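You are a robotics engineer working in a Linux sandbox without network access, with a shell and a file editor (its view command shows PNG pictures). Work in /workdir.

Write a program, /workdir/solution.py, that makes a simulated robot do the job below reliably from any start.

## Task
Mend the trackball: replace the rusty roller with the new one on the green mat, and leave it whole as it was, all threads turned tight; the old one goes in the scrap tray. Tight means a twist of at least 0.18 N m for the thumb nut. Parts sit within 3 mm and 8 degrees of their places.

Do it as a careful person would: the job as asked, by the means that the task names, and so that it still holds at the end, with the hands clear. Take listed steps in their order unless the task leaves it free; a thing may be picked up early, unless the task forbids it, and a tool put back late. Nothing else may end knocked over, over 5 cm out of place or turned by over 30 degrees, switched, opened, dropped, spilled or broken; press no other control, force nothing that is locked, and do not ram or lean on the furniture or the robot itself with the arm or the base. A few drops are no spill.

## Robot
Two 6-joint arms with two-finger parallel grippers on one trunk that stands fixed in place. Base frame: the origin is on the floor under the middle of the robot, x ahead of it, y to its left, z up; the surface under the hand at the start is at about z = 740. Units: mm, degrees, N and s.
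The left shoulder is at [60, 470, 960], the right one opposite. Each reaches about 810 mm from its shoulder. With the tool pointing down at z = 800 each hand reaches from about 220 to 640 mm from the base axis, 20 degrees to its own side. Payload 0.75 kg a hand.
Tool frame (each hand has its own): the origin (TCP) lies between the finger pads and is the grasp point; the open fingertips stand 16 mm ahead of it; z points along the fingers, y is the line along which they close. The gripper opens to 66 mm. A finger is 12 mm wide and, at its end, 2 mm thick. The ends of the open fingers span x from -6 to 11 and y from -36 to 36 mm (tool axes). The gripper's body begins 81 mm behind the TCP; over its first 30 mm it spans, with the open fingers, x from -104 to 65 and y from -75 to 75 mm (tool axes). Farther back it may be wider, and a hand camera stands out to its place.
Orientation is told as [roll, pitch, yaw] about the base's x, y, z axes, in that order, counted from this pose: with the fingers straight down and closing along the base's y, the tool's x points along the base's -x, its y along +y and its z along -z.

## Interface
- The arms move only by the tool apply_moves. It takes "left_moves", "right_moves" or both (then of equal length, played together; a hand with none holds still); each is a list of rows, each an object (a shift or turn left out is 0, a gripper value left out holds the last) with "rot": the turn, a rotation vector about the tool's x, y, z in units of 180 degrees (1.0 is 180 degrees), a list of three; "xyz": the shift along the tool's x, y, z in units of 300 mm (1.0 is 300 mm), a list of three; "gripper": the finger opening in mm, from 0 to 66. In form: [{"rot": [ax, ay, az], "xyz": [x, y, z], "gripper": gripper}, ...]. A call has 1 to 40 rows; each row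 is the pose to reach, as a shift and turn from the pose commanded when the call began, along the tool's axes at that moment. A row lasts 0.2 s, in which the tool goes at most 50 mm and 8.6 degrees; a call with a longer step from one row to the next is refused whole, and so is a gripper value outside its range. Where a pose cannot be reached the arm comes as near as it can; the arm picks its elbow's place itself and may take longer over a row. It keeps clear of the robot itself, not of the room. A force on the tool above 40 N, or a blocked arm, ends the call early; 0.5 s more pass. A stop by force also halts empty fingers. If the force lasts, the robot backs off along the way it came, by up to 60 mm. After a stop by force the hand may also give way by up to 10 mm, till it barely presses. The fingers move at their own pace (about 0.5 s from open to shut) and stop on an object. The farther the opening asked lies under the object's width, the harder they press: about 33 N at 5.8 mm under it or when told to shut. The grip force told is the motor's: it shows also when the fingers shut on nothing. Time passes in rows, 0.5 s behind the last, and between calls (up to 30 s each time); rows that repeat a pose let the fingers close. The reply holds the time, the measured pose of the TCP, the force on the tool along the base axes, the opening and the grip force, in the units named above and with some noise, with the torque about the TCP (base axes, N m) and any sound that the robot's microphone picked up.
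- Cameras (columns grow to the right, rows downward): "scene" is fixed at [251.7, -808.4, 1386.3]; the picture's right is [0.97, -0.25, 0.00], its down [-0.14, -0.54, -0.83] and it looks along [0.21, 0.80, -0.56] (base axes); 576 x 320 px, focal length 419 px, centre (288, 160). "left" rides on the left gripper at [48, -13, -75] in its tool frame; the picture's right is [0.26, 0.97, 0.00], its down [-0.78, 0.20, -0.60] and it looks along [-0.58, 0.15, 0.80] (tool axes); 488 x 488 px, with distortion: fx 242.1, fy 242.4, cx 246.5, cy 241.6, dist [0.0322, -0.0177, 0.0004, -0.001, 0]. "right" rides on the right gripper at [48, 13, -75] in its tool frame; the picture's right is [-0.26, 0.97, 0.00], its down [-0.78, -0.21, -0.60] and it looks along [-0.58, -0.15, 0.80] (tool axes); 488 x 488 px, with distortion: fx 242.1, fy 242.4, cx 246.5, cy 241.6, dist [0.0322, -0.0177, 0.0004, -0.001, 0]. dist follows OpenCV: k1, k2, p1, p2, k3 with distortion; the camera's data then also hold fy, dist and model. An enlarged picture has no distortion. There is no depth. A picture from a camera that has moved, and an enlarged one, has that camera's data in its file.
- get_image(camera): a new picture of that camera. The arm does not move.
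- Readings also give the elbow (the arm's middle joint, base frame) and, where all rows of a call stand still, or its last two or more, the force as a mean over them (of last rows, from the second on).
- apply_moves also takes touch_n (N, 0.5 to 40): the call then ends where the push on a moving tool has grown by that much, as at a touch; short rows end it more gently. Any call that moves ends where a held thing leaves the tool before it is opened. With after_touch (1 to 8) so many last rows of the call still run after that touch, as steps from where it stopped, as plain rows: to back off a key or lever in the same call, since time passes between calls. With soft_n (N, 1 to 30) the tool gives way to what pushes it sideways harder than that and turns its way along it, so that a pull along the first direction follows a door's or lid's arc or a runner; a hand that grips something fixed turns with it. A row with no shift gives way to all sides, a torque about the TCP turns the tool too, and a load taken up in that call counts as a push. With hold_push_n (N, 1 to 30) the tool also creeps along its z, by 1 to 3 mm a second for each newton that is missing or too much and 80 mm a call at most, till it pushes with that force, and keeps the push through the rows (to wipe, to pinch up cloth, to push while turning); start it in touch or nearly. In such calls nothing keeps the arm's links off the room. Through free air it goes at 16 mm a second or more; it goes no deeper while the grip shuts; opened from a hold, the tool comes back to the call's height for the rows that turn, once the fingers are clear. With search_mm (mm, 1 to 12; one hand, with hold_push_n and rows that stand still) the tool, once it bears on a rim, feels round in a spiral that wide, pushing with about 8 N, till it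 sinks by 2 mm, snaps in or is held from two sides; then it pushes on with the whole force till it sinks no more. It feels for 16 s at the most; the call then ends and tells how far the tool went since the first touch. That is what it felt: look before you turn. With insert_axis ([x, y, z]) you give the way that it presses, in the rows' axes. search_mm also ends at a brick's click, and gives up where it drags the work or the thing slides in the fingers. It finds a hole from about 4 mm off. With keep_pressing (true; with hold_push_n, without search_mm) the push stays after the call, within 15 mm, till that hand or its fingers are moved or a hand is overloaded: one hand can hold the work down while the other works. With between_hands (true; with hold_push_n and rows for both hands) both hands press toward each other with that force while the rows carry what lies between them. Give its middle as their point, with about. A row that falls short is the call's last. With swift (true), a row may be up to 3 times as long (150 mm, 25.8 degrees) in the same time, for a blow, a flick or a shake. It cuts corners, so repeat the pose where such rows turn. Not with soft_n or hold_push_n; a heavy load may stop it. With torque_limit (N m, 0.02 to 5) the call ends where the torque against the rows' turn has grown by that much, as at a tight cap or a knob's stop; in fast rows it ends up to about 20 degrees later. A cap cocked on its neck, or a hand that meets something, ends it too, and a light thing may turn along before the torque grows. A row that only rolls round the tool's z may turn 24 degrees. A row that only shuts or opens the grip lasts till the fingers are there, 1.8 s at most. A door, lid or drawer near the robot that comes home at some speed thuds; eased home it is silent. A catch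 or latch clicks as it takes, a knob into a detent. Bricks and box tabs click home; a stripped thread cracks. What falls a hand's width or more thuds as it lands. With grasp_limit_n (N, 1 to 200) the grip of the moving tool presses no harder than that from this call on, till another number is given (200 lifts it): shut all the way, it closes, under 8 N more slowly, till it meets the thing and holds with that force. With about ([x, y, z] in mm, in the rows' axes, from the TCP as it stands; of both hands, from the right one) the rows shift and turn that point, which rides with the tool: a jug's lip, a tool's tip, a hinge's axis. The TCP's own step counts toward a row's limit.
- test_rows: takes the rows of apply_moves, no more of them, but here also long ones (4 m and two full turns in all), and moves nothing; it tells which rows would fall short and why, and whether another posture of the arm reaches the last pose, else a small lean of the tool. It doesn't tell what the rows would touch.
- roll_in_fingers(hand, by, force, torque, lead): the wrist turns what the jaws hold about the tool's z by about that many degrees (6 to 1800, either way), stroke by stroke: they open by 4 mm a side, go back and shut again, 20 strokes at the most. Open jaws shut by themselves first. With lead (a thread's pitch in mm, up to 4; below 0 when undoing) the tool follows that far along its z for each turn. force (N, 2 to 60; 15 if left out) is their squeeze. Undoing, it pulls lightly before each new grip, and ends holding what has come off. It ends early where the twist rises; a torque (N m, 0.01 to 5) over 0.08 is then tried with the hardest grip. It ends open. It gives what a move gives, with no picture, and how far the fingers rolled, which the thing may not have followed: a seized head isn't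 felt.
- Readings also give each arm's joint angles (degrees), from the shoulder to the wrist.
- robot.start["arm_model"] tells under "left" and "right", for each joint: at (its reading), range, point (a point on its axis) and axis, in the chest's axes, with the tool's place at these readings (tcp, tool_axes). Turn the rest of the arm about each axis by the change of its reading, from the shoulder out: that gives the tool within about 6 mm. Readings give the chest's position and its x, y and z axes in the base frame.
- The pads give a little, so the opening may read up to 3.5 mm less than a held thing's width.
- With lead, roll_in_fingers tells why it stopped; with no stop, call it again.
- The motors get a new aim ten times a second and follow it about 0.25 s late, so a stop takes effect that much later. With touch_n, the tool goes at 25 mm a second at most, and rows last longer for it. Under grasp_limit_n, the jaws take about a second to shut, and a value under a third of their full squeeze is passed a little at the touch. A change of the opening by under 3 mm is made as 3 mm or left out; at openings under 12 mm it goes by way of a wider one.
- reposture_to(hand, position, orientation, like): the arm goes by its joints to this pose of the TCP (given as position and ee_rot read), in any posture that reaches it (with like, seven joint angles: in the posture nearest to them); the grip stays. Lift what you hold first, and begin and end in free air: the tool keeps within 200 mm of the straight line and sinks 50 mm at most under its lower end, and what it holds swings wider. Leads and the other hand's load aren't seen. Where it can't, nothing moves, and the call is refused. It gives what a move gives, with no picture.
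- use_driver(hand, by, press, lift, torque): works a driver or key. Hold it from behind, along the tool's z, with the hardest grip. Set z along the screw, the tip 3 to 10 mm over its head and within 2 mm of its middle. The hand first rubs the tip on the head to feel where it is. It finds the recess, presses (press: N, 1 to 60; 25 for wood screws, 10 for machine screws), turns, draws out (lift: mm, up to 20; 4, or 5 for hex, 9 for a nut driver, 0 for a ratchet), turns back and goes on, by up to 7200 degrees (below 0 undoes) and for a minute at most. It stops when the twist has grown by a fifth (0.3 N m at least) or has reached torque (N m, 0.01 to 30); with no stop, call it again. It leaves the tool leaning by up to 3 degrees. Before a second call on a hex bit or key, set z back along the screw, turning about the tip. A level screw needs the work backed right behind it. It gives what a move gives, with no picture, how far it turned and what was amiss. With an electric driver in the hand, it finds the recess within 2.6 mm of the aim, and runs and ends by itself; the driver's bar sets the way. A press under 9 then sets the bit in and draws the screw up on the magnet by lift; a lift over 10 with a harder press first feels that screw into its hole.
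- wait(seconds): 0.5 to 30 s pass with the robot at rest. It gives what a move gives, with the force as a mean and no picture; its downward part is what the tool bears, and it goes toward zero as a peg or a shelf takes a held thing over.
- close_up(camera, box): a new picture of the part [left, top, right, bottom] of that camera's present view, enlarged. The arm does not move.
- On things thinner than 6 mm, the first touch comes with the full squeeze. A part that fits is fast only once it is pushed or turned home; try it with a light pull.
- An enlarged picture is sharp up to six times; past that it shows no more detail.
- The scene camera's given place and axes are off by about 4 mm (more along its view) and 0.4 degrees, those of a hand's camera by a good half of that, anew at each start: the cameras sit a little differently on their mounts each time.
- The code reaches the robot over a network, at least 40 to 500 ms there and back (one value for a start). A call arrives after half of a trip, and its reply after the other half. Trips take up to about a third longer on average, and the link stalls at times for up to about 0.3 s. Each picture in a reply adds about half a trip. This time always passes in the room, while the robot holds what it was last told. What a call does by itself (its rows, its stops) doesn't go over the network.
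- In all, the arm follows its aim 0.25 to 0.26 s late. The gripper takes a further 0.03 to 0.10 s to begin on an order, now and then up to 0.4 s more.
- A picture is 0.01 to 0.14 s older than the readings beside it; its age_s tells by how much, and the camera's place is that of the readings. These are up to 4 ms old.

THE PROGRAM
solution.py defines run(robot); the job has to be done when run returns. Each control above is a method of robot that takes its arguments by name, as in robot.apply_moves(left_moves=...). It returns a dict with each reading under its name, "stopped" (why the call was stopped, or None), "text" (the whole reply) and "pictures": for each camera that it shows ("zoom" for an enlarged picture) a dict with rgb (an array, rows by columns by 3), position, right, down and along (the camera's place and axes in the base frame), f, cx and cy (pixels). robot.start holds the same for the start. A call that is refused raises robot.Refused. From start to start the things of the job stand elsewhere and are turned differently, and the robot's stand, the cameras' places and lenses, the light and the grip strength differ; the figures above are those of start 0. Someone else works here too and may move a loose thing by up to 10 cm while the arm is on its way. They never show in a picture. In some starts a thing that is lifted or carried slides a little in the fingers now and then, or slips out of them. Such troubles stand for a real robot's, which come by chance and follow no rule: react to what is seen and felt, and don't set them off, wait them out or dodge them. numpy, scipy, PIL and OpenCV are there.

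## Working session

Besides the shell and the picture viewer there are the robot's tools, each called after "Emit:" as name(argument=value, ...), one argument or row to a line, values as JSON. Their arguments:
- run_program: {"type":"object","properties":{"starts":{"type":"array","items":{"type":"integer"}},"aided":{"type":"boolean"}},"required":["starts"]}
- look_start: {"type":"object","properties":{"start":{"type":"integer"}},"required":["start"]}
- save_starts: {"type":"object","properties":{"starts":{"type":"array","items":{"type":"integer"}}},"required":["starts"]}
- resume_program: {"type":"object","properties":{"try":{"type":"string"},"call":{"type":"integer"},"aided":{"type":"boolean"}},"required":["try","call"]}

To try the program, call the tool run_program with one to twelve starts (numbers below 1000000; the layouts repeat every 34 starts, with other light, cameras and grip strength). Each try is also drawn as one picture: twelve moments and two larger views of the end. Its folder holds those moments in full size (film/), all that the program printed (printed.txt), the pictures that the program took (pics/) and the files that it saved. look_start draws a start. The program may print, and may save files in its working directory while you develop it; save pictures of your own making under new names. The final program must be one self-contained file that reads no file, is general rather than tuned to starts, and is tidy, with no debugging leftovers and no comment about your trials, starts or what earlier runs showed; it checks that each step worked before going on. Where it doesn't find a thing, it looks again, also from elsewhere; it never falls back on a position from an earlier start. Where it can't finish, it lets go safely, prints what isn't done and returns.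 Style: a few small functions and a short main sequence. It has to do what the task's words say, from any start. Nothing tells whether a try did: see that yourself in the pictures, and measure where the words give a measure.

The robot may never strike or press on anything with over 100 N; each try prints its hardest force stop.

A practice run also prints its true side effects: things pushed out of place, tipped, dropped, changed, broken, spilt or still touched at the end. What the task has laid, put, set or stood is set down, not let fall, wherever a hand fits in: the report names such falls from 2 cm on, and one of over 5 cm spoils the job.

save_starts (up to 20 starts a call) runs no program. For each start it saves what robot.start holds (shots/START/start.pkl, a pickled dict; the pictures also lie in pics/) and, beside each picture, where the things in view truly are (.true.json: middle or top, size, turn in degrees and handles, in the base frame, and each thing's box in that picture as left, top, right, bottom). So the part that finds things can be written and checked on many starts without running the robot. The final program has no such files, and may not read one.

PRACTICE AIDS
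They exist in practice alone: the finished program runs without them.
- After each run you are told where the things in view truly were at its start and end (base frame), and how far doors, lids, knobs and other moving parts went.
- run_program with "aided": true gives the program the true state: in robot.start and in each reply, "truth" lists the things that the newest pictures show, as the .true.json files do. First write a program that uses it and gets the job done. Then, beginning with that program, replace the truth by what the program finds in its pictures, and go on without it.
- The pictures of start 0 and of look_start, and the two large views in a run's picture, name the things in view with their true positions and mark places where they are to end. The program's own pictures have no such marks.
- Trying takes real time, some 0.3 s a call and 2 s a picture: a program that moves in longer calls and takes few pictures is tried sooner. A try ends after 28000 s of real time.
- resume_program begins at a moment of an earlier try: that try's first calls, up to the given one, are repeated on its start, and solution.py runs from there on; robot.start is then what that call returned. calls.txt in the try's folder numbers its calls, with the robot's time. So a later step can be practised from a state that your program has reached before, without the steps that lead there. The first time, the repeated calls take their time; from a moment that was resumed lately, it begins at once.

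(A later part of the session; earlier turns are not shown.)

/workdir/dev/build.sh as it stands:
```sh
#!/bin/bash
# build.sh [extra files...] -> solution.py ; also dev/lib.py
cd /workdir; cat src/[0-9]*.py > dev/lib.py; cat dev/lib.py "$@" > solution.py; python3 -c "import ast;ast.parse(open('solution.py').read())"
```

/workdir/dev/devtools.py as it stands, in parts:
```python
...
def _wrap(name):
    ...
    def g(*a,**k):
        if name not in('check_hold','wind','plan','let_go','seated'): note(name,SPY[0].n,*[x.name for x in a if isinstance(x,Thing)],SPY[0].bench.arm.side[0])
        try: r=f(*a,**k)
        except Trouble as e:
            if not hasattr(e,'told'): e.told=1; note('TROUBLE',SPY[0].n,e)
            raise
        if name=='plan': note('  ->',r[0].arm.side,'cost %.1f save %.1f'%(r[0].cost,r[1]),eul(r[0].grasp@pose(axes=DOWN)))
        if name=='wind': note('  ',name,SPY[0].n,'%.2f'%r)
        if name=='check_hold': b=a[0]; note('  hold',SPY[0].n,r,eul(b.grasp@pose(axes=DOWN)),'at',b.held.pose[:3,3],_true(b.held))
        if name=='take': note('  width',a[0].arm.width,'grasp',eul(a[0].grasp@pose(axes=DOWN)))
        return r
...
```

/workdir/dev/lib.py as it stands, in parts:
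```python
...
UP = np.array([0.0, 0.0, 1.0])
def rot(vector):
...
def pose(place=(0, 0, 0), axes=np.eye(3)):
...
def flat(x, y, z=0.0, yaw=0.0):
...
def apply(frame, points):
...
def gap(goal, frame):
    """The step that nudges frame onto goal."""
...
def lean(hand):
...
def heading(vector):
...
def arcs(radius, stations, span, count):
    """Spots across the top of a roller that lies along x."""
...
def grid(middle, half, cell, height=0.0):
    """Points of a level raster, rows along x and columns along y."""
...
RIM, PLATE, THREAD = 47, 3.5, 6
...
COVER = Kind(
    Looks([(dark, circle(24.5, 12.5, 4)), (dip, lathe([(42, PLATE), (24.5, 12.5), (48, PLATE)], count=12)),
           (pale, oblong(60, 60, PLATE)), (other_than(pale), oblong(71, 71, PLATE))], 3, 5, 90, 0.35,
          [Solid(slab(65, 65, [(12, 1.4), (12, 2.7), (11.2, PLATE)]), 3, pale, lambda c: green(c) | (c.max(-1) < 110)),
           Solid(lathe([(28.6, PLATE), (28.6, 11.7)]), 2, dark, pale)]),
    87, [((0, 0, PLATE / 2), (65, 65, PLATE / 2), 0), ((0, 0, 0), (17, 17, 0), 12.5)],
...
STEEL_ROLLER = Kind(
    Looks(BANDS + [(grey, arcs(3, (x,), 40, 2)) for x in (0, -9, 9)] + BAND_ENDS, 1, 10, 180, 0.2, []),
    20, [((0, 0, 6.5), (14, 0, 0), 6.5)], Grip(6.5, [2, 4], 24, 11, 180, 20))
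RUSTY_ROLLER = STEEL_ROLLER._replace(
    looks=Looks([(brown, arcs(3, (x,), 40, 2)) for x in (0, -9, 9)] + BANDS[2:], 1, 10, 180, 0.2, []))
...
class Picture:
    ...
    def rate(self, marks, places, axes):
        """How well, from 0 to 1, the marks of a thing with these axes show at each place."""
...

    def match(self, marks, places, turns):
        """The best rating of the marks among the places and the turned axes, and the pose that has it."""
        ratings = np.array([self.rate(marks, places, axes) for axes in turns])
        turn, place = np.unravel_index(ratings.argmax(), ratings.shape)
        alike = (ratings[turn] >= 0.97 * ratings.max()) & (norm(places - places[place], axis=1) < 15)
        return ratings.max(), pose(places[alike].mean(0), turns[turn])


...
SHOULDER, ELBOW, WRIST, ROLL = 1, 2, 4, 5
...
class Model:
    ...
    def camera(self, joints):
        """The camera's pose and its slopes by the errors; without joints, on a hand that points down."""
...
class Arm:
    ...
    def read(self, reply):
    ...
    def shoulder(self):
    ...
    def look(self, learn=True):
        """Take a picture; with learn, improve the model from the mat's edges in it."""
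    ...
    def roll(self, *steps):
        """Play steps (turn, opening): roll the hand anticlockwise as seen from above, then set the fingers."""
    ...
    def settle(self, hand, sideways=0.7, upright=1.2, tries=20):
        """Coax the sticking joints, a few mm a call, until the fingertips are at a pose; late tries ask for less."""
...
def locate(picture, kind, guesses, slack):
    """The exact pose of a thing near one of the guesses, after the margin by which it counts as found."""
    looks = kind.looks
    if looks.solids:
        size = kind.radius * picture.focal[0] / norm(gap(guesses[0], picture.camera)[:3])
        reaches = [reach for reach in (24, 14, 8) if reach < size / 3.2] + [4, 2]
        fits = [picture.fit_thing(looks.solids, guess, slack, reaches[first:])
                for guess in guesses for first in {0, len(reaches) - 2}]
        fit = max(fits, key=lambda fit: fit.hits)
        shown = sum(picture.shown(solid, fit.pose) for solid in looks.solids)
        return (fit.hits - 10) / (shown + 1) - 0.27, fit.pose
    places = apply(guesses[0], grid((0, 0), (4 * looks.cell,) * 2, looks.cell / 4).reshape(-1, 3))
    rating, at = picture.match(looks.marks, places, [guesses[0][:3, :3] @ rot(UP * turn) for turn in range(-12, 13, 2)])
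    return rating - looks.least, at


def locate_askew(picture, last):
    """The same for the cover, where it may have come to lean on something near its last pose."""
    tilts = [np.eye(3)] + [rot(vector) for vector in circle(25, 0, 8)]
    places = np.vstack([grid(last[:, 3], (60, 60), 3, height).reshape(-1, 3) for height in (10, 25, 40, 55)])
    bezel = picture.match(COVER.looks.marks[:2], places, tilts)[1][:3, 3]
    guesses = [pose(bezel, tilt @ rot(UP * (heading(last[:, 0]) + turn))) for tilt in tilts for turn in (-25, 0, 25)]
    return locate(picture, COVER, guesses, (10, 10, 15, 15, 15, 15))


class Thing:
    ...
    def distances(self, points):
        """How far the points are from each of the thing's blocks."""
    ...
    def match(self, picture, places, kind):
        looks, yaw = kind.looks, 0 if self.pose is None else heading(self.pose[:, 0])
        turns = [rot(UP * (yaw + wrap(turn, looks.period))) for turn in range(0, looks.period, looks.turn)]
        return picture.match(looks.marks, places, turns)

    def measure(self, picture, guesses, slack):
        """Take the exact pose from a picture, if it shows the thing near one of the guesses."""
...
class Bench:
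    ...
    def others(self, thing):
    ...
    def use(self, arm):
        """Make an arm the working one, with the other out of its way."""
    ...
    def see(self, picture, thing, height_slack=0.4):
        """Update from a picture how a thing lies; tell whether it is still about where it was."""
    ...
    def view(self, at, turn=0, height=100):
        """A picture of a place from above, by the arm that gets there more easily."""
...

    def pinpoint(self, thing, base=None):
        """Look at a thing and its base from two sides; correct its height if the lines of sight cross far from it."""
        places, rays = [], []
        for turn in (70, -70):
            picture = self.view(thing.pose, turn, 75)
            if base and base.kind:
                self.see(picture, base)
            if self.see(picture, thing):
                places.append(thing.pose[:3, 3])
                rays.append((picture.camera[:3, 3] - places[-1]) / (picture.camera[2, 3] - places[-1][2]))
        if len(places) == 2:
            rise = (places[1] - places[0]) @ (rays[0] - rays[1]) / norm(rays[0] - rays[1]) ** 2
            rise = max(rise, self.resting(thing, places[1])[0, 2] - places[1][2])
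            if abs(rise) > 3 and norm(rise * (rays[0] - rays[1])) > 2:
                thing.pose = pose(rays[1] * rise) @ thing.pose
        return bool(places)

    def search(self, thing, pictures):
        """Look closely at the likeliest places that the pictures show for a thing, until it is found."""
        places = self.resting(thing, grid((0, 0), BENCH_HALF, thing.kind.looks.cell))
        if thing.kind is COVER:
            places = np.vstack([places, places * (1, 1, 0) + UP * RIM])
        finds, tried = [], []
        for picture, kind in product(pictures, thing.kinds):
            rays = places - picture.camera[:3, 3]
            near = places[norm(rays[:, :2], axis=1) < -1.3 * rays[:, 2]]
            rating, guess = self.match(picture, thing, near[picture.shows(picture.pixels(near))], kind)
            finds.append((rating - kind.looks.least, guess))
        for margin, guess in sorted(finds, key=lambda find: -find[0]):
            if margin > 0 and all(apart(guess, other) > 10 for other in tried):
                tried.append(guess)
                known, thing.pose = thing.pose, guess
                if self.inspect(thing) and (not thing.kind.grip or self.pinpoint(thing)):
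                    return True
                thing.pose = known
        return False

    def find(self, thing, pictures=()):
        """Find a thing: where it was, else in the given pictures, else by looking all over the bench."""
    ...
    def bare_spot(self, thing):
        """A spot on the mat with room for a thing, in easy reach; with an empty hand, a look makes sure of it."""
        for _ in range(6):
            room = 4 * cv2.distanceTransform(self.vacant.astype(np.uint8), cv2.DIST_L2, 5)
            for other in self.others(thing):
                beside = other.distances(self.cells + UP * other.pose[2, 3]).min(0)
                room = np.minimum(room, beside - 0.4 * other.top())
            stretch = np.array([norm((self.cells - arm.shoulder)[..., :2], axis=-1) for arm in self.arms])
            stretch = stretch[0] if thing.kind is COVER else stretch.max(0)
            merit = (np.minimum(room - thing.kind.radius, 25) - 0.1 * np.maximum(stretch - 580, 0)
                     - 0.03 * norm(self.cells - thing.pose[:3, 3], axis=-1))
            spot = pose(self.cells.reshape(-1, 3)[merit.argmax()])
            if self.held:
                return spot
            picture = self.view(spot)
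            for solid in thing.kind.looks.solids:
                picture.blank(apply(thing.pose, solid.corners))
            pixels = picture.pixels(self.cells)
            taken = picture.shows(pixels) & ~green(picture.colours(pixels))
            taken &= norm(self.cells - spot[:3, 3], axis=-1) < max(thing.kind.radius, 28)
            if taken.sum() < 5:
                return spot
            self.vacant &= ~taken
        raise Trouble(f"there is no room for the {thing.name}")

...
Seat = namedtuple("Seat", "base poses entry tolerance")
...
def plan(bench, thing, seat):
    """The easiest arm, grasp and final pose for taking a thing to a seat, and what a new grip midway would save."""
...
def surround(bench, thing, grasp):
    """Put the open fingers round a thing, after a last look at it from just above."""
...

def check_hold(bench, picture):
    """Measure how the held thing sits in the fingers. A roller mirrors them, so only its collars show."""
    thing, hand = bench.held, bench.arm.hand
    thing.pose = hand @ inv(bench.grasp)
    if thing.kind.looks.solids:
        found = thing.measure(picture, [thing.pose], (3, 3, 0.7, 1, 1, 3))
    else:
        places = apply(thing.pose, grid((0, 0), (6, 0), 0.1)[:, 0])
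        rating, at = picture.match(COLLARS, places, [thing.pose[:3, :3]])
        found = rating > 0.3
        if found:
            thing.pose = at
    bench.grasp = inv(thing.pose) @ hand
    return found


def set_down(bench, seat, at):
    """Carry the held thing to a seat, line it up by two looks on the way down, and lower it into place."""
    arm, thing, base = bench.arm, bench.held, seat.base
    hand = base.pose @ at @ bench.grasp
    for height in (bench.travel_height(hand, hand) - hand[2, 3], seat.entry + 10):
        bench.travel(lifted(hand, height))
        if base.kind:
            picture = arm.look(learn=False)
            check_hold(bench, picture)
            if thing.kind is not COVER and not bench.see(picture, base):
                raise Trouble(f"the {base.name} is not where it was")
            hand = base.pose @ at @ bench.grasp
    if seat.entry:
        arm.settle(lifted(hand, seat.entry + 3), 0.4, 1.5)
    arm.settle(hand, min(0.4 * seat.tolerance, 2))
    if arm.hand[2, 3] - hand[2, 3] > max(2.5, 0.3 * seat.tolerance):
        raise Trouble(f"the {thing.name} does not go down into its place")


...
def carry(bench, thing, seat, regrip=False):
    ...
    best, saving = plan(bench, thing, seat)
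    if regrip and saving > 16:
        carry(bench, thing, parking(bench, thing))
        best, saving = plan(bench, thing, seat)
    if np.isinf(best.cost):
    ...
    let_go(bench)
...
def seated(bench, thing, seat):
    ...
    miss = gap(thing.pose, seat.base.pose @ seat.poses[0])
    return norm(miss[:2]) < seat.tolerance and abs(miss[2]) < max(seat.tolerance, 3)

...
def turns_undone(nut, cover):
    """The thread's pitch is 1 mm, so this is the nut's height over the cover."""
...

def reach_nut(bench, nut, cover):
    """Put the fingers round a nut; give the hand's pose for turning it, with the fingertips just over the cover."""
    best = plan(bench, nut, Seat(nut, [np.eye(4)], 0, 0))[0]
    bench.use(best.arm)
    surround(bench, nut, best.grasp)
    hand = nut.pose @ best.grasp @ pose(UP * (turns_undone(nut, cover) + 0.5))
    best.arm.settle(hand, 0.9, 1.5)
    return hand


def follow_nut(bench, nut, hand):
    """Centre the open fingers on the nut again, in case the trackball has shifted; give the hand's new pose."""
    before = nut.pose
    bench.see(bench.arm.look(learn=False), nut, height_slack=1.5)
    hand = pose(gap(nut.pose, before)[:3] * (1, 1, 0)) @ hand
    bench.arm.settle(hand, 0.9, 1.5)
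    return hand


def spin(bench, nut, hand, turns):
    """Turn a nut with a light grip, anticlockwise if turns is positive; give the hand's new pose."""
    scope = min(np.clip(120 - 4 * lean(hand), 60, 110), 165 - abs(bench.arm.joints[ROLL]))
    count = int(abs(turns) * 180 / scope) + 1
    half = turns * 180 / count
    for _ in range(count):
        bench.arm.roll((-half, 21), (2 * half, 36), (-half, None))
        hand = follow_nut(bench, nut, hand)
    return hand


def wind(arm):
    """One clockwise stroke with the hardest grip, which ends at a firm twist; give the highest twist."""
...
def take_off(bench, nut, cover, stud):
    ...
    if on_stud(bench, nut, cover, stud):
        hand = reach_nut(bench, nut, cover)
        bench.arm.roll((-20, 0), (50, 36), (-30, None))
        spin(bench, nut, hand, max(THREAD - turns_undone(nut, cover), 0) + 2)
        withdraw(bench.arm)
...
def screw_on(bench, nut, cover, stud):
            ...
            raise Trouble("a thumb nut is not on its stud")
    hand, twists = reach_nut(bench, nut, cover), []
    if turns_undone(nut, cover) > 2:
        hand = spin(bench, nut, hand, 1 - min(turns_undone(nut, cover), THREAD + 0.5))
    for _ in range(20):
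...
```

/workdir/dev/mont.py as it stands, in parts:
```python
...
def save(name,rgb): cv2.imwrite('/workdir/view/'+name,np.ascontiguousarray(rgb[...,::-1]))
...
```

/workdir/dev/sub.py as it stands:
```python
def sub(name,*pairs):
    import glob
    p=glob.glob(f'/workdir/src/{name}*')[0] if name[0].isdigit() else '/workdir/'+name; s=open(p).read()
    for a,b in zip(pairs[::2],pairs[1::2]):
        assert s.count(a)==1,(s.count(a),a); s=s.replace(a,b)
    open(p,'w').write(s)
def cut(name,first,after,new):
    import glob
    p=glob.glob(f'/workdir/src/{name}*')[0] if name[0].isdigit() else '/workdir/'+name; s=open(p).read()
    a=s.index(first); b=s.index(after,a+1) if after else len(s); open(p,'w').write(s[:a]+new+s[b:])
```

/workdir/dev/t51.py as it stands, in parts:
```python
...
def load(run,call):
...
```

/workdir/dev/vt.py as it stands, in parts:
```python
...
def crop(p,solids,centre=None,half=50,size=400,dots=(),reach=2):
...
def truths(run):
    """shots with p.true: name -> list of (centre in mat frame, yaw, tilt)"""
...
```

```bash
cd /workdir; PYTHONPATH=dev python3 - <<'E'
from sub import *
cut('30','    def match(self, marks',None,'''
def match(pictures, marks, places, turns):
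    """The best mean rating of the marks among the places and the turned axes, and the pose that has it."""
    ratings = np.mean([[picture.rate(marks, places, axes) for axes in turns] for picture in pictures], 0)
    turn, place = np.unravel_index(ratings.argmax(), ratings.shape)
    alike = (ratings[turn] >= 0.97 * ratings.max()) & (norm(places - places[place], axis=1) < 15)
    return ratings.max(), pose(places[alike].mean(0), turns[turn])


''')
cut('50','    places = apply(guesses[0], grid(','def locate_askew','''    places, turns = grid((0, 0), (4, 4), 0.25).reshape(-1, 3), np.array([rot(UP * turn) for turn in range(-12, 13, 2)])
    finds = [match([picture], looks.marks, apply(guess, places), guess[:3, :3] @ turns) for guess in guesses]
    rating, at = max(finds, key=lambda find: find[0])
    return rating - looks.least, at


def locate_sloping(pictures, kind, at):
    """The same for a roller seen from several sides, whose height and slope are in doubt."""
    for half, cell, angle in ((7.2, 1.2, 12), (1.2, 0.3, 3)):
        places = np.vstack([grid(at[:, 3], (half, half), cell, at[2, 3] + rise).reshape(-1, 3)
                            for rise in np.linspace(-2 * half, 2 * half, 13)])
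        turns = [rot(UP * turn * angle / 2) @ at[:3, :3] @ rot((0, slope * angle, 0))
                 for turn in (0, -1, 1) for slope in (0, -1, 1, -2, 2)]
        rating, at = match(pictures, kind.looks.marks, places, turns)
    return rating - kind.looks.least, at


''')
sub('50','picture.match(COVER.looks.marks[:2]','match([picture], COVER.looks.marks[:2]','return picture.match(looks.marks, places, turns)','return match([picture], looks.marks, places, turns)')
cut('70','def check_hold','def set_down','''def check_hold(bench, picture):
    """Measure how the held thing sits in the fingers, if it has edges that show there."""
    thing, hand = bench.held, bench.arm.hand
    if thing.kind.looks.solids and thing.measure(picture, [hand @ inv(bench.grasp)], (3, 3, 0.7, 1, 1, 3)):
        bench.grasp = inv(thing.pose) @ hand


''')
E
sed -i "s/'at',b.held.pose\[:3,3\]/'at',(b.arm.hand@inv(b.grasp))[:3,3]/" dev/devtools.py
dev/build.sh dev/devtools.py; cd dev; cat > t53.py <<'E'
from vt import *
import re,time
for d in sorted(glob.glob('/workdir/runs/031_*')):
    run=d.split('/')[-1]; t=open(d+'/notes.txt').read(); S=truths(run); out={}
    for name,base,kind in (('new roller','case',STEEL_ROLLER),('rusty roller','scrap tray',RUSTY_ROLLER)):
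      for m in list(re.finditer(rf'see (\d+) {base}  \[(.*?)\].*\n  see \1 {name}  \[(.*?)\].*\n(?:   jump.*\n)?  see (\d+) {base}.*\n  see \4 {name}',t))[:1]:
        P=[S[int(m[1])],S[int(m[4])]]; v=[float(x) for x in m[3].split()]
        t0=time.time(); r,at=locate_sloping(P,kind,flat(*v))
        c=apply(at,UP*6.5); tr=min((e for k in P[0].true if 'roller' in k for e in P[0].true[k]),key=lambda e:norm(e[0]-c))
        print(run,name,'%.2f'%r,c,'yaw %.0f slope %.0f'%(heading(at[:,0]),np.degrees(np.arcsin(at[2,0]))),'err',c-tr[0],tr[1:],'%.1fs'%(time.time()-t0))
E
python3 t53.py
```

```text
031_start11 new roller 0.63 [17.98 20.69 21.09] yaw 34 slope -3 err [-1.02 -0.31 -1.41] (33.0, 11) 0.7s
031_start11 rusty roller 0.40 [  36.73 -163.17    3.36] yaw -160 slope -12 err [ 1.73 -0.17 -7.14] (18.0, 11) 0.7s
031_start12 new roller 0.30 [24.31 20.89 21.86] yaw 25 slope -6 err [-0.69  0.89 -0.64] (28.0, 11) 0.6s
031_start12 rusty roller 0.51 [  60.49 -165.14    5.88] yaw -154 slope -15 err [ 1.49  1.86 -4.62] (30.0, 11) 0.7s
031_start14 new roller 0.32 [18.3 21.4 29.7] yaw -149 slope 0 err [-2.7 -0.6  3.2] (29.0, 17) 0.5s
031_start14 rusty roller 0.50 [ -10.78 -155.5    11.58] yaw 104 slope 0 err [-0.78 -0.5   1.08] (-76.0, 11) 0.8s
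031_start15 new roller 0.49 [30.33 11.25 21.96] yaw 22 slope -6 err [-0.67  0.25 -0.54] (-160.0, 11) 0.5s
031_start15 rusty roller 0.38 [   7.45 -183.37    5.62] yaw -158 slope -9 err [ 0.45  0.63 -4.88] (24.0, 11) 0.7s
031_start16 new roller 0.45 [18.2 22.4 21.5] yaw 30 slope 0 err [ 0.2  0.4 -1. ] (30.0, 11) 0.5s
031_start16 rusty roller 0.51 [ -19.68 -208.49   12.49] yaw 120 slope 3 err [-0.68  0.51  0.99] (-60.0, 13) 0.8s
031_start17 new roller 0.37 [16.57 20.86 21.26] yaw 32 slope -6 err [-0.43 -0.14 -1.24] (32.0, 11) 0.6s
031_start17 rusty roller 0.73 [  82.32 -175.2     7.6 ] yaw 38 slope 0 err [ 1.32  0.8  -3.9 ] (-142.0, 8) 0.8s
031_start26 new roller 0.24 [23.84 21.53 21.29] yaw -143 slope -27 err [ 0.84  0.53 -2.21] (35.0, 139) 0.4s
031_start26 rusty roller 0.40 [   9.15 -196.41   10.76] yaw 64 slope 3 err [0.15 0.59 0.26] (-116.0, 11) 0.9s
031_start29 new roller 0.30 [15.91 22.85 22.05] yaw -154 slope 3 err [-0.09  0.85 -0.45] (30.0, 141) 0.6s
031_start29 rusty roller 0.53 [  58.54 -161.34   10.89] yaw 96 slope 3 err [-0.46 -0.34 -0.61] (-84.0, 11) 0.8s
031_start30 new roller 0.43 [20.39 17.9  21.13] yaw -145 slope 0 err [ 0.39 -0.1  -1.37] (33.0, 11) 0.6s
031_start30 rusty roller 0.44 [-149.27   -0.22    8.19] yaw 108 slope 3 err [-1.27 -0.22 -1.31] (-70.0, 87) 0.8s
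031_start5 new roller 0.42 [16.41 21.03 22.39] yaw 30 slope 3 err [ 0.41  0.03 -0.11] (-149.0, 11) 0.6s
031_start5 rusty roller 0.60 [  85.2  -147.7    11.23] yaw 88 slope 0 err [-0.8   0.3   0.73] (-94.0, 11) 0.7s
031_start7 new roller 0.51 [19.32 18.91 20.89] yaw -146 slope -3 err [ 0.32  0.91 -1.61] (33.0, 11) 0.5s
031_start7 rusty roller 0.48 [  -4.9  -150.72   11.98] yaw -38 slope 0 err [0.1  0.28 0.48] (143.0, 11) 0.8s
031_start8 new roller 0.52 [19.01 20.42 21.59] yaw 31 slope 3 err [ 1.01 -0.58 -0.91] (31.0, 11) 0.5s
031_start8 rusty roller 0.45 [-120.65   21.53    9.69] yaw 138 slope -3 err [-0.65 -1.47 -0.81] (-43.0, 11) 0.7s
```

```bash
cd /workdir/dev; cat > t54.py <<'E'
from vt import *
import re,time
def ls(pictures, kind, at, stages):
    for half, cell, angle, k in stages:
        places = np.vstack([grid(at[:, 3], (half, half), cell, at[2, 3] + rise).reshape(-1, 3)
                            for rise in np.arange(-2 * half, 2.01 * half, 1.5*cell)])
        turns = [rot(UP * turn * angle / 4) @ at[:3, :3] @ rot((0, slope, 0))
                 for turn in (0, -1, 1) for slope in sorted(np.linspace(-angle,angle,k),key=abs)]
        rating, at = match(pictures, kind.looks.marks, places, turns)
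    return rating - kind.looks.least, at
ims=[]
for run,ns,v in (('031_start14',(541,545,556,559,563,567,578),(18.6,21.5,15.7,31)),('031_start26',(709,713,725,728,732,750,758),(21,20,15.7,35))):
    S=truths(run)
    print([ (n,(S[n].camera[:3,3]-v[:3]).round()) for n in ns])
    P=[S[n] for n in ns[:3]]
    for st in ([(7.2,1.2,24,5),(1.2,.3,6,5)],[(7,1,28,9),(1.2,.3,6,7)]):
        t0=time.time(); r,at=ls(P,STEEL_ROLLER,flat(*v),st)
        c=apply(at,UP*6.5); tr=min((e for k in P[0].true if 'roller' in k for e in P[0].true[k]),key=lambda e:norm(e[0]-c))
        print(run,'%.2f'%r,c,'yaw %.0f slope %.0f'%(heading(at[:,0]),np.degrees(np.arcsin(at[2,0]))),'err',c-tr[0],tr[1:],'%.1fs'%(time.time()-t0))
    print([[round(S[n].rate([m],at[None,:3,3],at[:3,:3])[0],2) for m in STEEL_ROLLER.looks.marks] for n in ns[:3]])
    ims+=[crop(S[n],[],c,40,400,apply(at,arcs(6.3,(-13.8,13.8),70,9))) for n in ns[:3]+ns[5:6]]
save('a.png',tile(ims,4))
E
python3 t54.py | sed 's/np.float64//g'
```

```text
[(541, array([-36., -30., 156.])), (545, array([  9.,  46., 156.])), (556, array([-38.,  44., 175.])), (559, array([-32., -30., 153.])), (563, array([ 12.,  44., 151.])), (567, array([-34., -37., 115.])), (578, array([-40.,  20., 175.]))]
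031_start14 0.32 [20.99 21.8  25.28] yaw 26 slope 12 err [-0.01 -0.2  -1.22] (29.0, 17) 0.9s
031_start14 0.38 [20.56 22.38 25.95] yaw 31 slope 16 err [-0.44  0.38 -0.55] (29.0, 17) 1.6s
[[(1.0), (1.0), (0.79), (0.77), (1.0), (1.0), (1.0), (1.0), (1.0)], [(1.0), (1.0), (0.91), (0.66), (1.0), (1.0), (1.0), (1.0), (1.0)], [(0.99), (1.0), (0.99), (0.54), (1.0), (1.0), (1.0), (1.0), (1.0)]]
[(709, array([-38., -36., 161.])), (713, array([  6.,  46., 159.])), (725, array([-46.,  40., 177.])), (728, array([-31., -35., 155.])), (732, array([  7.,  49., 157.])), (750, array([-32., -34., 156.])), (758, array([-29., -38., 120.]))]
031_start26 0.37 [23.68 21.31 21.79] yaw 35 slope 27 err [ 0.68  0.31 -1.71] (35.0, 139) 0.7s
031_start26 0.39 [23.7  21.33 22.51] yaw 37 slope 28 err [ 0.7   0.33 -0.99] (35.0, 139) 1.5s
[[(1.0), (1.0), (0.96), (0.77), (1.0), (1.0), (1.0), (1.0), (1.0)], [(0.99), (1.0), (0.7), (0.74), (1.0), (1.0), (1.0), (1.0), (1.0)], [(1.0), (1.0), (0.88), (0.62), (1.0), (1.0), (1.0), (1.0), (1.0)]]
```

View /workdir/view/a.png

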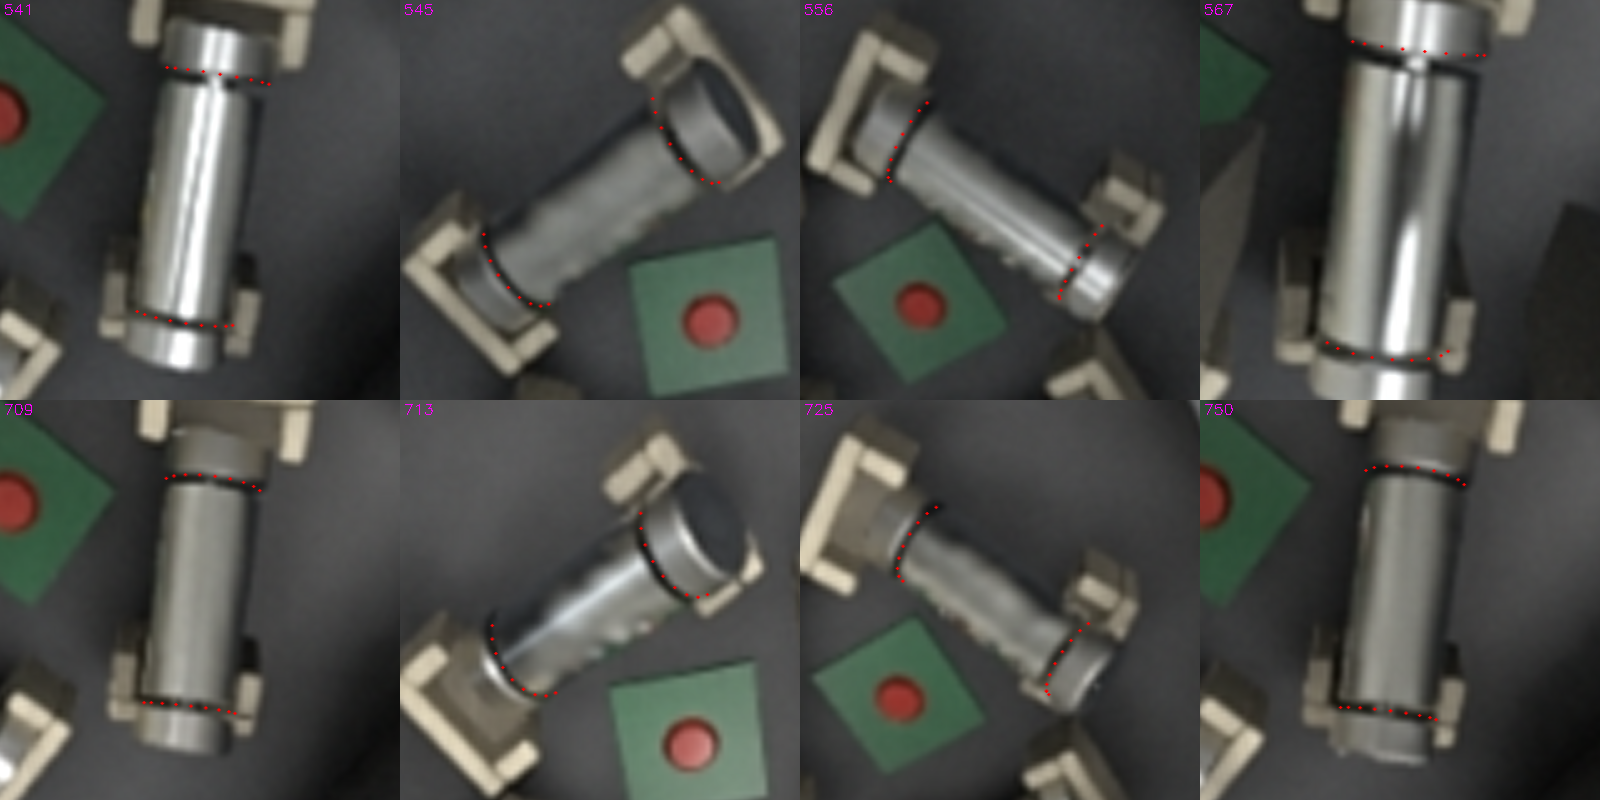

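```bash
cd /workdir; PYTHONPATH=dev python3 - <<'E'
from sub import *
cut('50','    for half, cell, angle in','        rating, at = match(pictures','''    for half, cell, angle in ((7, 1, 7), (1.2, 0.3, 1.5)):
        places = np.vstack([grid(at[:, 3], (half, half), cell, at[2, 3] + rise).reshape(-1, 3)
                            for rise in np.arange(-2 * half, 2 * half, 1.5 * cell)])
        turns = [rot(UP * turn * angle) @ at[:3, :3] @ rot((0, slope * angle, 0))
                 for turn in (0, -1, 1) for slope in sorted(range(-4, 5), key=abs)]
''')
cut('60','    def pinpoint','    def search','''    def pinpoint(self, thing, base=None):
        """Look at a thing and its base once more, with no trust in its height; a roller takes three views."""
        solid = bool(thing.kind.looks.solids)
        pictures = []
        for turn in (0, 70) if solid else (100, 0, -100):
            pictures.append(self.view(thing.pose, turn, 75))
            if base and base.kind:
                self.see(pictures[-1], base)
            if solid and self.see(pictures[-1], thing, height_slack=thing.kind.radius / 5):
                return True
        margin, at = (0, None) if solid else locate_sloping(pictures, thing.kind, thing.pose)
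        if margin > 0:
            thing.pose = at
        return margin > 0

''')
sub('60','''            merit = (np.minimum(room - thing.kind.radius, 25) - 0.1 * np.maximum(stretch - 580, 0)
                     - 0.03 * norm(self.cells - thing.pose[:3, 3], axis=-1))
            spot = pose(self.cells.reshape(-1, 3)[merit.argmax()])
''','''            cost = ((np.maximum(thing.kind.radius + 28 - room, 0) / 6) ** 2 + (np.maximum(stretch - 555, 0) / 25) ** 2
                    + norm(self.cells - thing.pose[:3, 3], axis=-1) / 150)
            spot = pose(self.cells.reshape(-1, 3)[cost.argmin()])
''')
sub('70','''    return norm(miss[:2]) < seat.tolerance and abs(miss[2]) < max(seat.tolerance, 3)''','''    uneven = max(abs(miss[2]), thing.kind.radius * norm(thing.pose[:2, 2]))
    return norm(miss[:2]) < seat.tolerance and uneven < max(seat.tolerance, 3.2)''','saving > 16','saving > 12')
E
dev/build.sh dev/devtools.py; cd dev; cat > t55.py <<'E'
from vt import *
import re
from t51 import load
for d in sorted(glob.glob('/workdir/runs/031_*')):
    run=d.split('/')[-1]; t=open(d+'/notes.txt').read(); out=[]
    for (n,name),i in zip(re.findall(r'put_aside (\d+) (\w+)',t)[:3]+re.findall(r'bring (\d+) (new)',t)[:1],(3,4,0,7)):
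        b=load(run,int(n)); th=b.things[0 if name=='cover' else i]; b.held=th; s=b.bare_spot(th)[:2,3]
        room=min(o.distances(np.r_[s,o.pose[2,3]][None]).min() for o in b.others(th))-th.kind.radius
        out.append(f'{name} {s} r{room:.0f} {[int(norm(a.shoulder[:2]-s)) for a in b.arms]}')
    print(run[4:],*out,sep=' | ')
E
python3 t55.py
```

```text
start11 | thumb [-99.  50.] r34 [507, 560] | thumb [-99. -62.] r31 [607, 463] | thumb [-31. 190.] r17 [438, 716] | new [-107.   94.] r14 [465, 596]
start12 | thumb [-99. -70.] r31 [572, 501] | thumb [-103.   46.] r27 [470, 602] | cover [-39. 190.] r25 [406, 760] | new [-111.  -26.] r14 [528, 534]
start14 | thumb [-99. -58.] r47 [513, 555] | thumb [-103.  -86.] r31 [536, 529] | cover [-39. 190.] r25 [369, 805] | new [-107. -142.] r20 [585, 478]
start15 | thumb [-99.  -2.] r33 [510, 560] | thumb [-91. -30.] r20 [539, 539] | cover [-31. 190.] r17 [407, 762] | new [-91. -38.] r24 [546, 532]
start16 | thumb [ -95. -102.] r34 [507, 559] | thumb [-111. -142.] r21 [536, 516] | cover [-39. 190.] r25 [342, 848] | new [-111. -142.] r14 [536, 516]
start17 | thumb [ -99. -106.] r34 [543, 580] | thumb [-111. -150.] r20 [573, 537] | cover [-31. 190.] r17 [411, 873] | new [  -7. -126.] r24 [616, 618]
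start26 | thumb [-99. -82.] r53 [559, 557] | thumb [-103. -114.] r29 [584, 528] | cover [-31. 190.] r17 [421, 827] | new [-99.  -2.] r24 [493, 626]
start29 | thumb [ -99. -234.] r33 [583, 487] | thumb [ -99. -234.] r33 [583, 487] | cover [-31. 190.] r17 [335, 898] | new [ -27. -230.] r30 [614, 532]
start30 | thumb [ -95. -106.] r32 [537, 584] | thumb [ -15. -134.] r31 [608, 608] | cover [-43. 198.] r10 [381, 877] | new [-111. -150.] r14 [567, 538]
start5 | thumb [ -99. -106.] r34 [544, 582] | thumb [-111. -150.] r21 [574, 539] | cover [-31. 190.] r17 [408, 875] | new [-111. -150.] r14 [574, 539]
start7 | thumb [-103. -114.] r28 [590, 529] | thumb [-103. -114.] r28 [590, 529] | cover [-31. 190.] r17 [427, 828] | new [-111.  -70.] r12 [548, 562]
start8 | thumb [ -15. -186.] r31 [608, 606] | thumb [ -15. -186.] r31 [608, 606] | cover [-31. 190.] r17 [376, 919] | new [-107. -218.] r18 [584, 524]
```

```bash
cd /workdir/dev; for s in 12 15; do echo == $s; grep -E '^(take_off|screw_on|spin|  ->|   wind|  see .* thumb nut NUT|  see [0-9]+ thumb nut  )' ../runs/031_start$s/notes.txt | sed -E 's/thumb nut//; s/true.*//; s/ +/ /g' | paste -sd' ' | fold -w 4000; done
```

```text
== 12
take_off 64 cover r  -> left cost 10.6 save 0.0 [ 0.2 -0.2 3.9 -2.3 -1.9 -50. ]  see 71 [-17.6 48.3 50.7 0.7]  spin 79 l  see 81 [-17.5 48. 51.1 -0.9]   see 83 [-17.4 47.9 51.7 -2.7]   see 85 [-17.4 48. 52.3 -4. ]   see 87 [-17.4 47.8 52.9 -5.4]   see 89 [-17.5 47.7 53.3 -6.2]   see 92 [-17.3 47.7 54.3 -6.9]   see 95 [-17.4 47.9 54.7 -6.5]   see 100 [-17.3 47.6 55.4 -8. ]   see 103 [-17.2 47.3 55.7 -8.1]   see 105 [-17.2 47.6 56. -8.6]   see 107 [-17.2 47.7 56.2 -9.2]   see 109 [-17.3 47.8 56.6 -10.9]   see 111 [-17. 47.8 56.3 -10.5]   see 113 [-17. 48. 56.2 -12. ]   see 126 [-17.3 48.1 57. 0.2]   ->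 left cost 0.9 save 0.8 [ 0.2 -0.2 3.9 -2.3 -1.9 -50. ]  see 130 [-17.4 48.2 56.9 0.8]   see 158 [-98.4 -71.6 -0.5 -14.8]  take_off 158 cover l  -> right cost 23.8 save 0.0 [ 0.5 0.6 5.2 9.2 -7.7 50.6]  see 165 [ 78.7 -47.8 50.6 0.2]  spin 175 r  see 177 [ 79.4 -47.2 50.9 0.5]   see 181 [ 79.8 -46.6 51.2 -0. ]   see 186 [ 80.2 -46.1 51.3 -0. ]   see 191 [ 80.9 -45.8 51.8 0.2]   see 193 [ 80.3 -46.3 52.3 0.2]   see 195 [ 81.1 -45.5 52.7 0.3]   see 198 [ 82.2 -44.4 53. 0.2]   see 202 [ 82.9 -43.5 53.4 0.2]   see 205 [ 82.6 -44.6 53.5 -0.5]   see 210 [ 83.5 -43.7 54.2 -0.9]   see 217 [ 84.6 -42.8 54.5 -1.4]   see 220 [ 84.3 -43.2 55. -1.9]   see 223 [ 83.6 -46.2 55.2 -2.9]   see 228 [ 83.8 -47. 56.1 -3.1]   see 231 [ 83.9 -47.4 56.2 -2.9]   see 233 [ 84. -47.7 56.1 -3.1]   see 238 [ 84. -49.4 56.1 -3. ]   see 243 [ 84.2 -50. 56.2 -2.9]   see 248 [ 83.7 -50. 56.2 -2.9]   see 254 [ 84.3 -51.4 56.1 -3.3]   see 271 [ 83.4 -52.1 57.8 -1.3]   -> right cost 10.6 save 3.2 [ 0.5 0.6 5.2 9.2 -7.7 50.6]  see 275 [ 83.6 -52.3 57.4 -2.5]   see 307 [-98.1 50.1 -0.3 15.4]   -> left cost 3.4 save 0.7 [ 0.2 -0.2 5.9 -4.3 -4.2 -45.2]  -> left cost 3.1 save 0.7 [ 0.5 -0.5 18.9 -4.3 -4.2 -45.2]  -> right cost 15.5 save 12.5 [ -0.4 -0.1 5.1 -4. 15. 180. ]  -> left cost 3.8 save 0.3 [-0.1 0. 4.1 -0. 3. 0. ]  -> left cost 4.9 save 1.3 [ 0.3 -0.3 18.4 -2.1 -2.1 -45. ]  -> left cost 3.3 save 1.3 [ 0.2 -0.2 5.9 -4.3 -4.2 -45.2] screw_on 587 cover l  see 597 NUT [-98.3 -71.6 -0.9 -14.3]   -> left cost 1.9 save 0.9 [ 0.2 -0.2 3.9 -2.3 -1.9 -50. ]  see 599 NUT [-98.3 -71.6 -0.6 -14.4]   -> left cost 0.0 save 0.0 [ 0. 0. 3.5 -0. 0. -50. ]  see 645 [-8.7 47.7 56.8 -2.1]  spin 652 l  see 654 [-8.5 47.2 56.1 -2.5]   see 656 [-8.4 47.1 55.4 -3. ]   see 658 [-8.5 47.1 54.6 -3.6]   see 660 [-8.7 47.2 54.1 -4.4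]   see 662 [-8.4 47.6 53.5 -5. ]   see 665 [-8.6 47.4 53.1 -5.8]   see 667 [-8.5 47.2 52.6 -6.1]   see 669 [-8.4 47.1 52. -6.4]   see 671 [-8.2 47.2 51.4 -6.1]   wind 678 -0.02  see 679 [-8.8 46.9 50.9 -5.7]   wind 689 -0.02  see 690 [-8.8 47. 50.6 -5.4]   wind 701 -0.00  see 702 [-8.8 47.3 50.6 -4.4]   wind 712 -0.02  see 713 [-8.6 47.4 50.5 -4.3]   wind 728 0.04  see 729 [-8.4 47.5 50.2 -4.6]   wind 742 0.23  see 743 [-8.6 48.1 51.1 -4.6]   wind 749 0.41  see 750 [-8.6 48.9 50.8 -3.1]  screw_on 762 cover l  see 773 NUT [-98. 50.1 -0.6 15.8]   -> right cost 10.9 save 4.4 [ 0.5 0.6 5.2 9.2 -7.7 50.6]  see 776 NUT [-97.8 50.2 -0.6 15.4]   -> right cost 12.8 save 0.0 [ 0.5 0.6 5.2 9.2 -7.7 50.6]  see 815 [ 81.8 -52.6 57.1 -3.2]  spin 835 r  see 837 [ 82. -53. 56.2 -2.9]   see 840 [ 83.3 -52.1 55.6 -2.9]   see 844 [ 84.7 -51.3 55. -2.6]   see 847 [ 85.5 -50.7 54.9 -2.3]   see 849 [ 85.8 -50.8 54.5 -2.1]   see 853 [ 86.1 -51.1 53.8 -2.4]   see 856 [ 86.1 -51.3 53.7 -2.7]   see 862 [ 88. -50.4 53.2 -2.8]   see 865 [ 88.2 -50.3 52.9 -2.9]   see 872 [ 90.2 -49.6 52.5 -2.9]   see 876 [ 92. -48.7 51.5 -2.9]   see 883 [ 93.7 -47.8 51.8 -2.8]   see 888 [ 95. -46.8 51.4 -2.8]   see 893 [ 94.5 -48.3 51. -3.1]   wind 902 0.07  see 903 [ 94.9 -49. 50.8 -2.5]   wind 915 0.11  see 916 [ 95.9 -48.7 50.5 -2.5]   wind 929 0.12  see 930 [ 95.4 -50. 50. -2.1]   wind 947 0.27  see 948 [ 96.1 -50.2 50. -2.2]   wind 953 0.29  see 954 [ 96.7 -50.1 50.5 -1.4] 
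== 15
take_off 68 cover r  -> left cost 9.5 save 0.0 [ 0.2 -0.2 3.9 -1.9 -2.3 -40. ]  see 75 [-18. 48.1 51.4 -0.6]  spin 82 l  see 84 [-17.6 48. 51.4 -1.6]   see 87 [-17.4 48. 52. -2.3]   see 89 [-17.8 47.9 53. -3.3]   see 92 [-18. 47.9 53.9 -3.7]   see 94 [-17.5 48. 54.2 -4.4]   see 96 [-17.5 48. 54.7 -5.7]   see 98 [-17.8 47.9 55.5 -5.6]   see 100 [-17.4 47.9 55.5 -6. ]   see 102 [-17.8 47.9 56.7 -6.5]   see 106 [-17.5 47.6 56.8 -6.3]   see 108 [-17.6 47.7 57.2 -7. ]   see 110 [-17.6 47.7 57.3 -7.5]   see 112 [-17.3 47.8 57.1 -8.5]   see 125 [-17.3 47.7 57.4 -0.6]   -> left cost 0.1 save 0.0 [ 0. 0. 3.5 -0. 0. -50. ]  see 129 [-17.4 47.8 57.4 -0.5]   see 158 [-98.8 19.3 -0.4 -14.5]  take_off 158 cover l  -> right cost 21.6 save 0.0 [ 0.5 0.6 5.2 9.2 -7.7 50.6]  see 165 [ 78.6 -48.5 50.9 -0.9]  spin 179 r  see 181 [ 80.2 -47.5 51.1 -1.2]   see 185 [ 76.1 -54.3 51.4 -1.6]   see 189 [ 76.3 -54.3 51.5 -1.8]   see 192 [ 76.7 -54.1 52. -1.6]   see 199 [ 75.9 -57.4 52.5 -2.1]   see 205 [ 76. -57.3 53. -2.4]   see 208 [ 76. -59.1 53.1 -3.2]   see 212 [ 76.5 -58.7 53.9 -2.8]   see 216 [ 75.8 -60.1 54.1 -2.7]   see 222 [ 75.7 -60. 54.5 -2.9]   see 226 [ 75.6 -60.1 54.6 -2.8]   see 228 [ 75.9 -62.1 55.1 -3.3]   see 239 [ 76.8 -61.4 55.4 -2.9]   see 252 [ 76.7 -61.3 55.9 -2.6]   see 254 [ 76.6 -63.4 56. -3. ]   see 259 [ 76.8 -63.9 56.5 -3.3]   see 265 [ 77. -63.7 56.6 -3.1]   see 269 [ 76.6 -63.9 56.6 -2.8]   see 273 [ 77. -65.1 56.6 -3.3]   see 277 [ 76.6 -65.8 56.4 -2.3]   see 289 [ 76.3 -65.6 57.3 -9.7]   -> right cost 6.7 save 1.7 [ 0.4 0.5 4.8 6.9 -5.8 50.3]  see 293 [ 76.4 -66. 57.2 -10. ]   see 320 [ -82.1 -105.1 -0.4 0.2]   -> left cost 3.5 save 0.7 [ 0.2 -0.2 5.9 -4.3 -4.2 -45.2]  -> left cost 7.2 save 2.9 [ 0.2 -0.2 6.7 -8.5 -8.5 -45.6]  -> left cost 3.9 save 0.7 [ 0.5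 -0.5 18.9 -4.3 -4.2 -45.2]  -> right cost 15.0 save 11.1 [ -0.4 -0.1 5.1 -4. 15. 180. ]  -> left cost 4.5 save 0.4 [ 0. 0. 4. -0. 0. 0.]  -> left cost 5.8 save 1.6 [ 0.5 -0.5 18.9 -4.3 -4.2 -45.2]  -> left cost 4.2 save 1.7 [ 0.2 -0.2 5.9 -4.3 -4.2 -45.2] screw_on 687 cover l  see 697 NUT [-98.8 19. -0.8 -14.8]   -> left cost 0.9 save 0.0 [ 0. 0. 3.5 -0. 0. -40. ]  see 699 NUT [-98.7 19. -0.8 -15.3]   -> left cost 0.0 save 0.0 [ 0. 0. 3.5 -0. 0. -40. ]  see 751 [ 1.7 42.5 57.4 -10.5]  spin 761 l  see 763 [ 2.2 42.1 55.9 -11.9]   see 767 [ 2.3 41.9 55.8 -13.3]   see 771 [ 2.3 42.1 55.1 -13.8]   see 773 [ 2.5 42.1 54.4 -14.1]   see 775 [ 1.4 41.5 54. -14.7]   see 777 [ 2. 42.2 53.5 -15.5]   see 779 [ 2.3 42.1 52.6 -15.5]   see 781 [ 1.6 42.4 52. -16. ]   see 783 [ 1.3 42.2 51.4 -16.3]   wind 790 -0.02  see 791 [ 0.9 41.8 50.8 -16.1]   wind 801 -0.03  see 802 [ 0.9 41.7 50.4 -15.5]   wind 814 -0.05  see 815 [ 0.9 41.7 50.1 -15.2]   wind 826 0.30  see 827 [ 1.4 42.7 50.9 -14.8]   wind 834 0.42  see 835 [ 1.1 42.9 51.5 -14.2]  screw_on 845 cover l  see 856 NUT [ -82.1 -105.3 -0.9 0.1]   -> right cost 7.4 save 2.6 [ 0.4 0.5 4.8 6.9 -5.8 50.3]  see 859 NUT NOT FOUND  screw_on 869 cover r  see 882 NUT NOT FOUND   see 884 NUT NOT FOUND   see 888 NUT [-68.4 -53.4 -0.4 2.3]   see 891 NUT NOT FOUND   see 895 NUT [-68.3 -53.9 -0.8 0.3]   -> right cost 7.4 save 2.5 [ 0.5 0.4 4.8 5.8 -6.9 40.3]  see 899 NUT [-67.8 -53.2 -0.7 0.1]   -> right cost 8.3 save 0.0 [ 0.3 0.6 4.8 7.8 -4.5 60.3]  see 950 [ 77.3 -69.7 56.9 -10.5]  spin 958 r  see 960 [ 78.3 -69.4 56.5 -9.3]   see 967 [ 78.2 -69.8 56. -8.5]   see 969 [ 78.7 -69.4 55.5 -8.4]   see 974 [ 78.2 -69.6 54.8 -8.3]   see 978 [ 78. -70.6 54.5 -7.9]   see 985 [ 79.2 -70.1 53.6 -6.6]   see 987 [ 79.4 -70. 53.5 -5.8]   see 994 [ 81.8 -68.4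 53.1 -5.9]   see 999 [ 82.3 -68. 52.7 -5.3]   see 1004 [ 82.4 -67.9 52.4 -5.9]   see 1011 [ 82.5 -68.1 51.7 -5.9]   wind 1019 0.07  see 1020 [ 83.2 -68.4 51.2 -4.8]   wind 1033 0.04  see 1034 [ 83. -68.3 51.6 -4.1]   wind 1044 0.01  see 1045 [ 83.7 -68.5 50.9 -3.3]   wind 1062 0.02  see 1063 [ 84.3 -68.4 51. -3. ]   wind 1077 0.04  see 1078 [ 81.9 -70.4 50.6 -3.7]   wind 1089 0.34  see 1090 [ 81.7 -70.
7 50.7 -4. ]   wind 1106 0.26  see 1107 [ 80.8 -71.2 50.8 -4.3] 
```

```bash
cd /workdir; PYTHONPATH=dev python3 - <<'E'
from sub import *
cut('80','def reach_nut','def wind','''def reach_nut(bench, nut, cover):
    """Put the fingers round a nut, just over the cover. Give a function that centres them on it again."""
    _, arm, grasp, _ = plan(bench, nut, Seat(nut, [np.eye(4)], 0, 0))[0]
    bench.use(arm)
    surround(bench, nut, grasp)
    first, hand = nut.pose, nut.pose @ grasp @ pose(UP * (turns_undone(nut, cover) + 0.5))
    arm.settle(hand, 0.9, 1.5)

    def recentre():
        """The trackball stands loose; staying up to 1 mm behind it keeps it from wandering."""
        bench.see(arm.look(learn=False), nut, height_slack=1.5)
        drift = gap(nut.pose, first)[:3] * (1, 1, 0)
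        arm.settle(pose(drift - drift / max(norm(drift), 5)) @ hand, 0.9, 1.5)

    return recentre


def spin(arm, turns, recentre):
    """Turn a nut with a light grip, anticlockwise if turns is positive."""
    scope = min(np.clip(120 - 4 * lean(arm.hand), 60, 110), 165 - abs(arm.joints[ROLL]))
    count = int(abs(turns) * 180 / scope) + 1
    half = turns * 180 / count
    for _ in range(count):
        arm.roll((-half, 21), (2 * half, 36), (-half, None))
        recentre()


''')
sub('80','''        hand = reach_nut(bench, nut, cover)
''','''        recentre = reach_nut(bench, nut, cover)
''','spin(bench, nut, hand, max(THREAD - turns_undone(nut, cover), 0) + 2)','spin(bench.arm, max(THREAD - turns_undone(nut, cover), 0) + 2, recentre)',
'hand, twists = reach_nut','recentre, twists = reach_nut','hand = spin(bench, nut, hand, 1 - min(turns_undone(nut, cover), THREAD + 0.5))','spin(bench.arm, 1 - min(turns_undone(nut, cover), THREAD + 0.5), recentre)',
'        hand = follow_nut(bench, nut, hand)\n','        recentre()\n')
E
dev/build.sh dev/devtools.py
```

```text
(no output)
```

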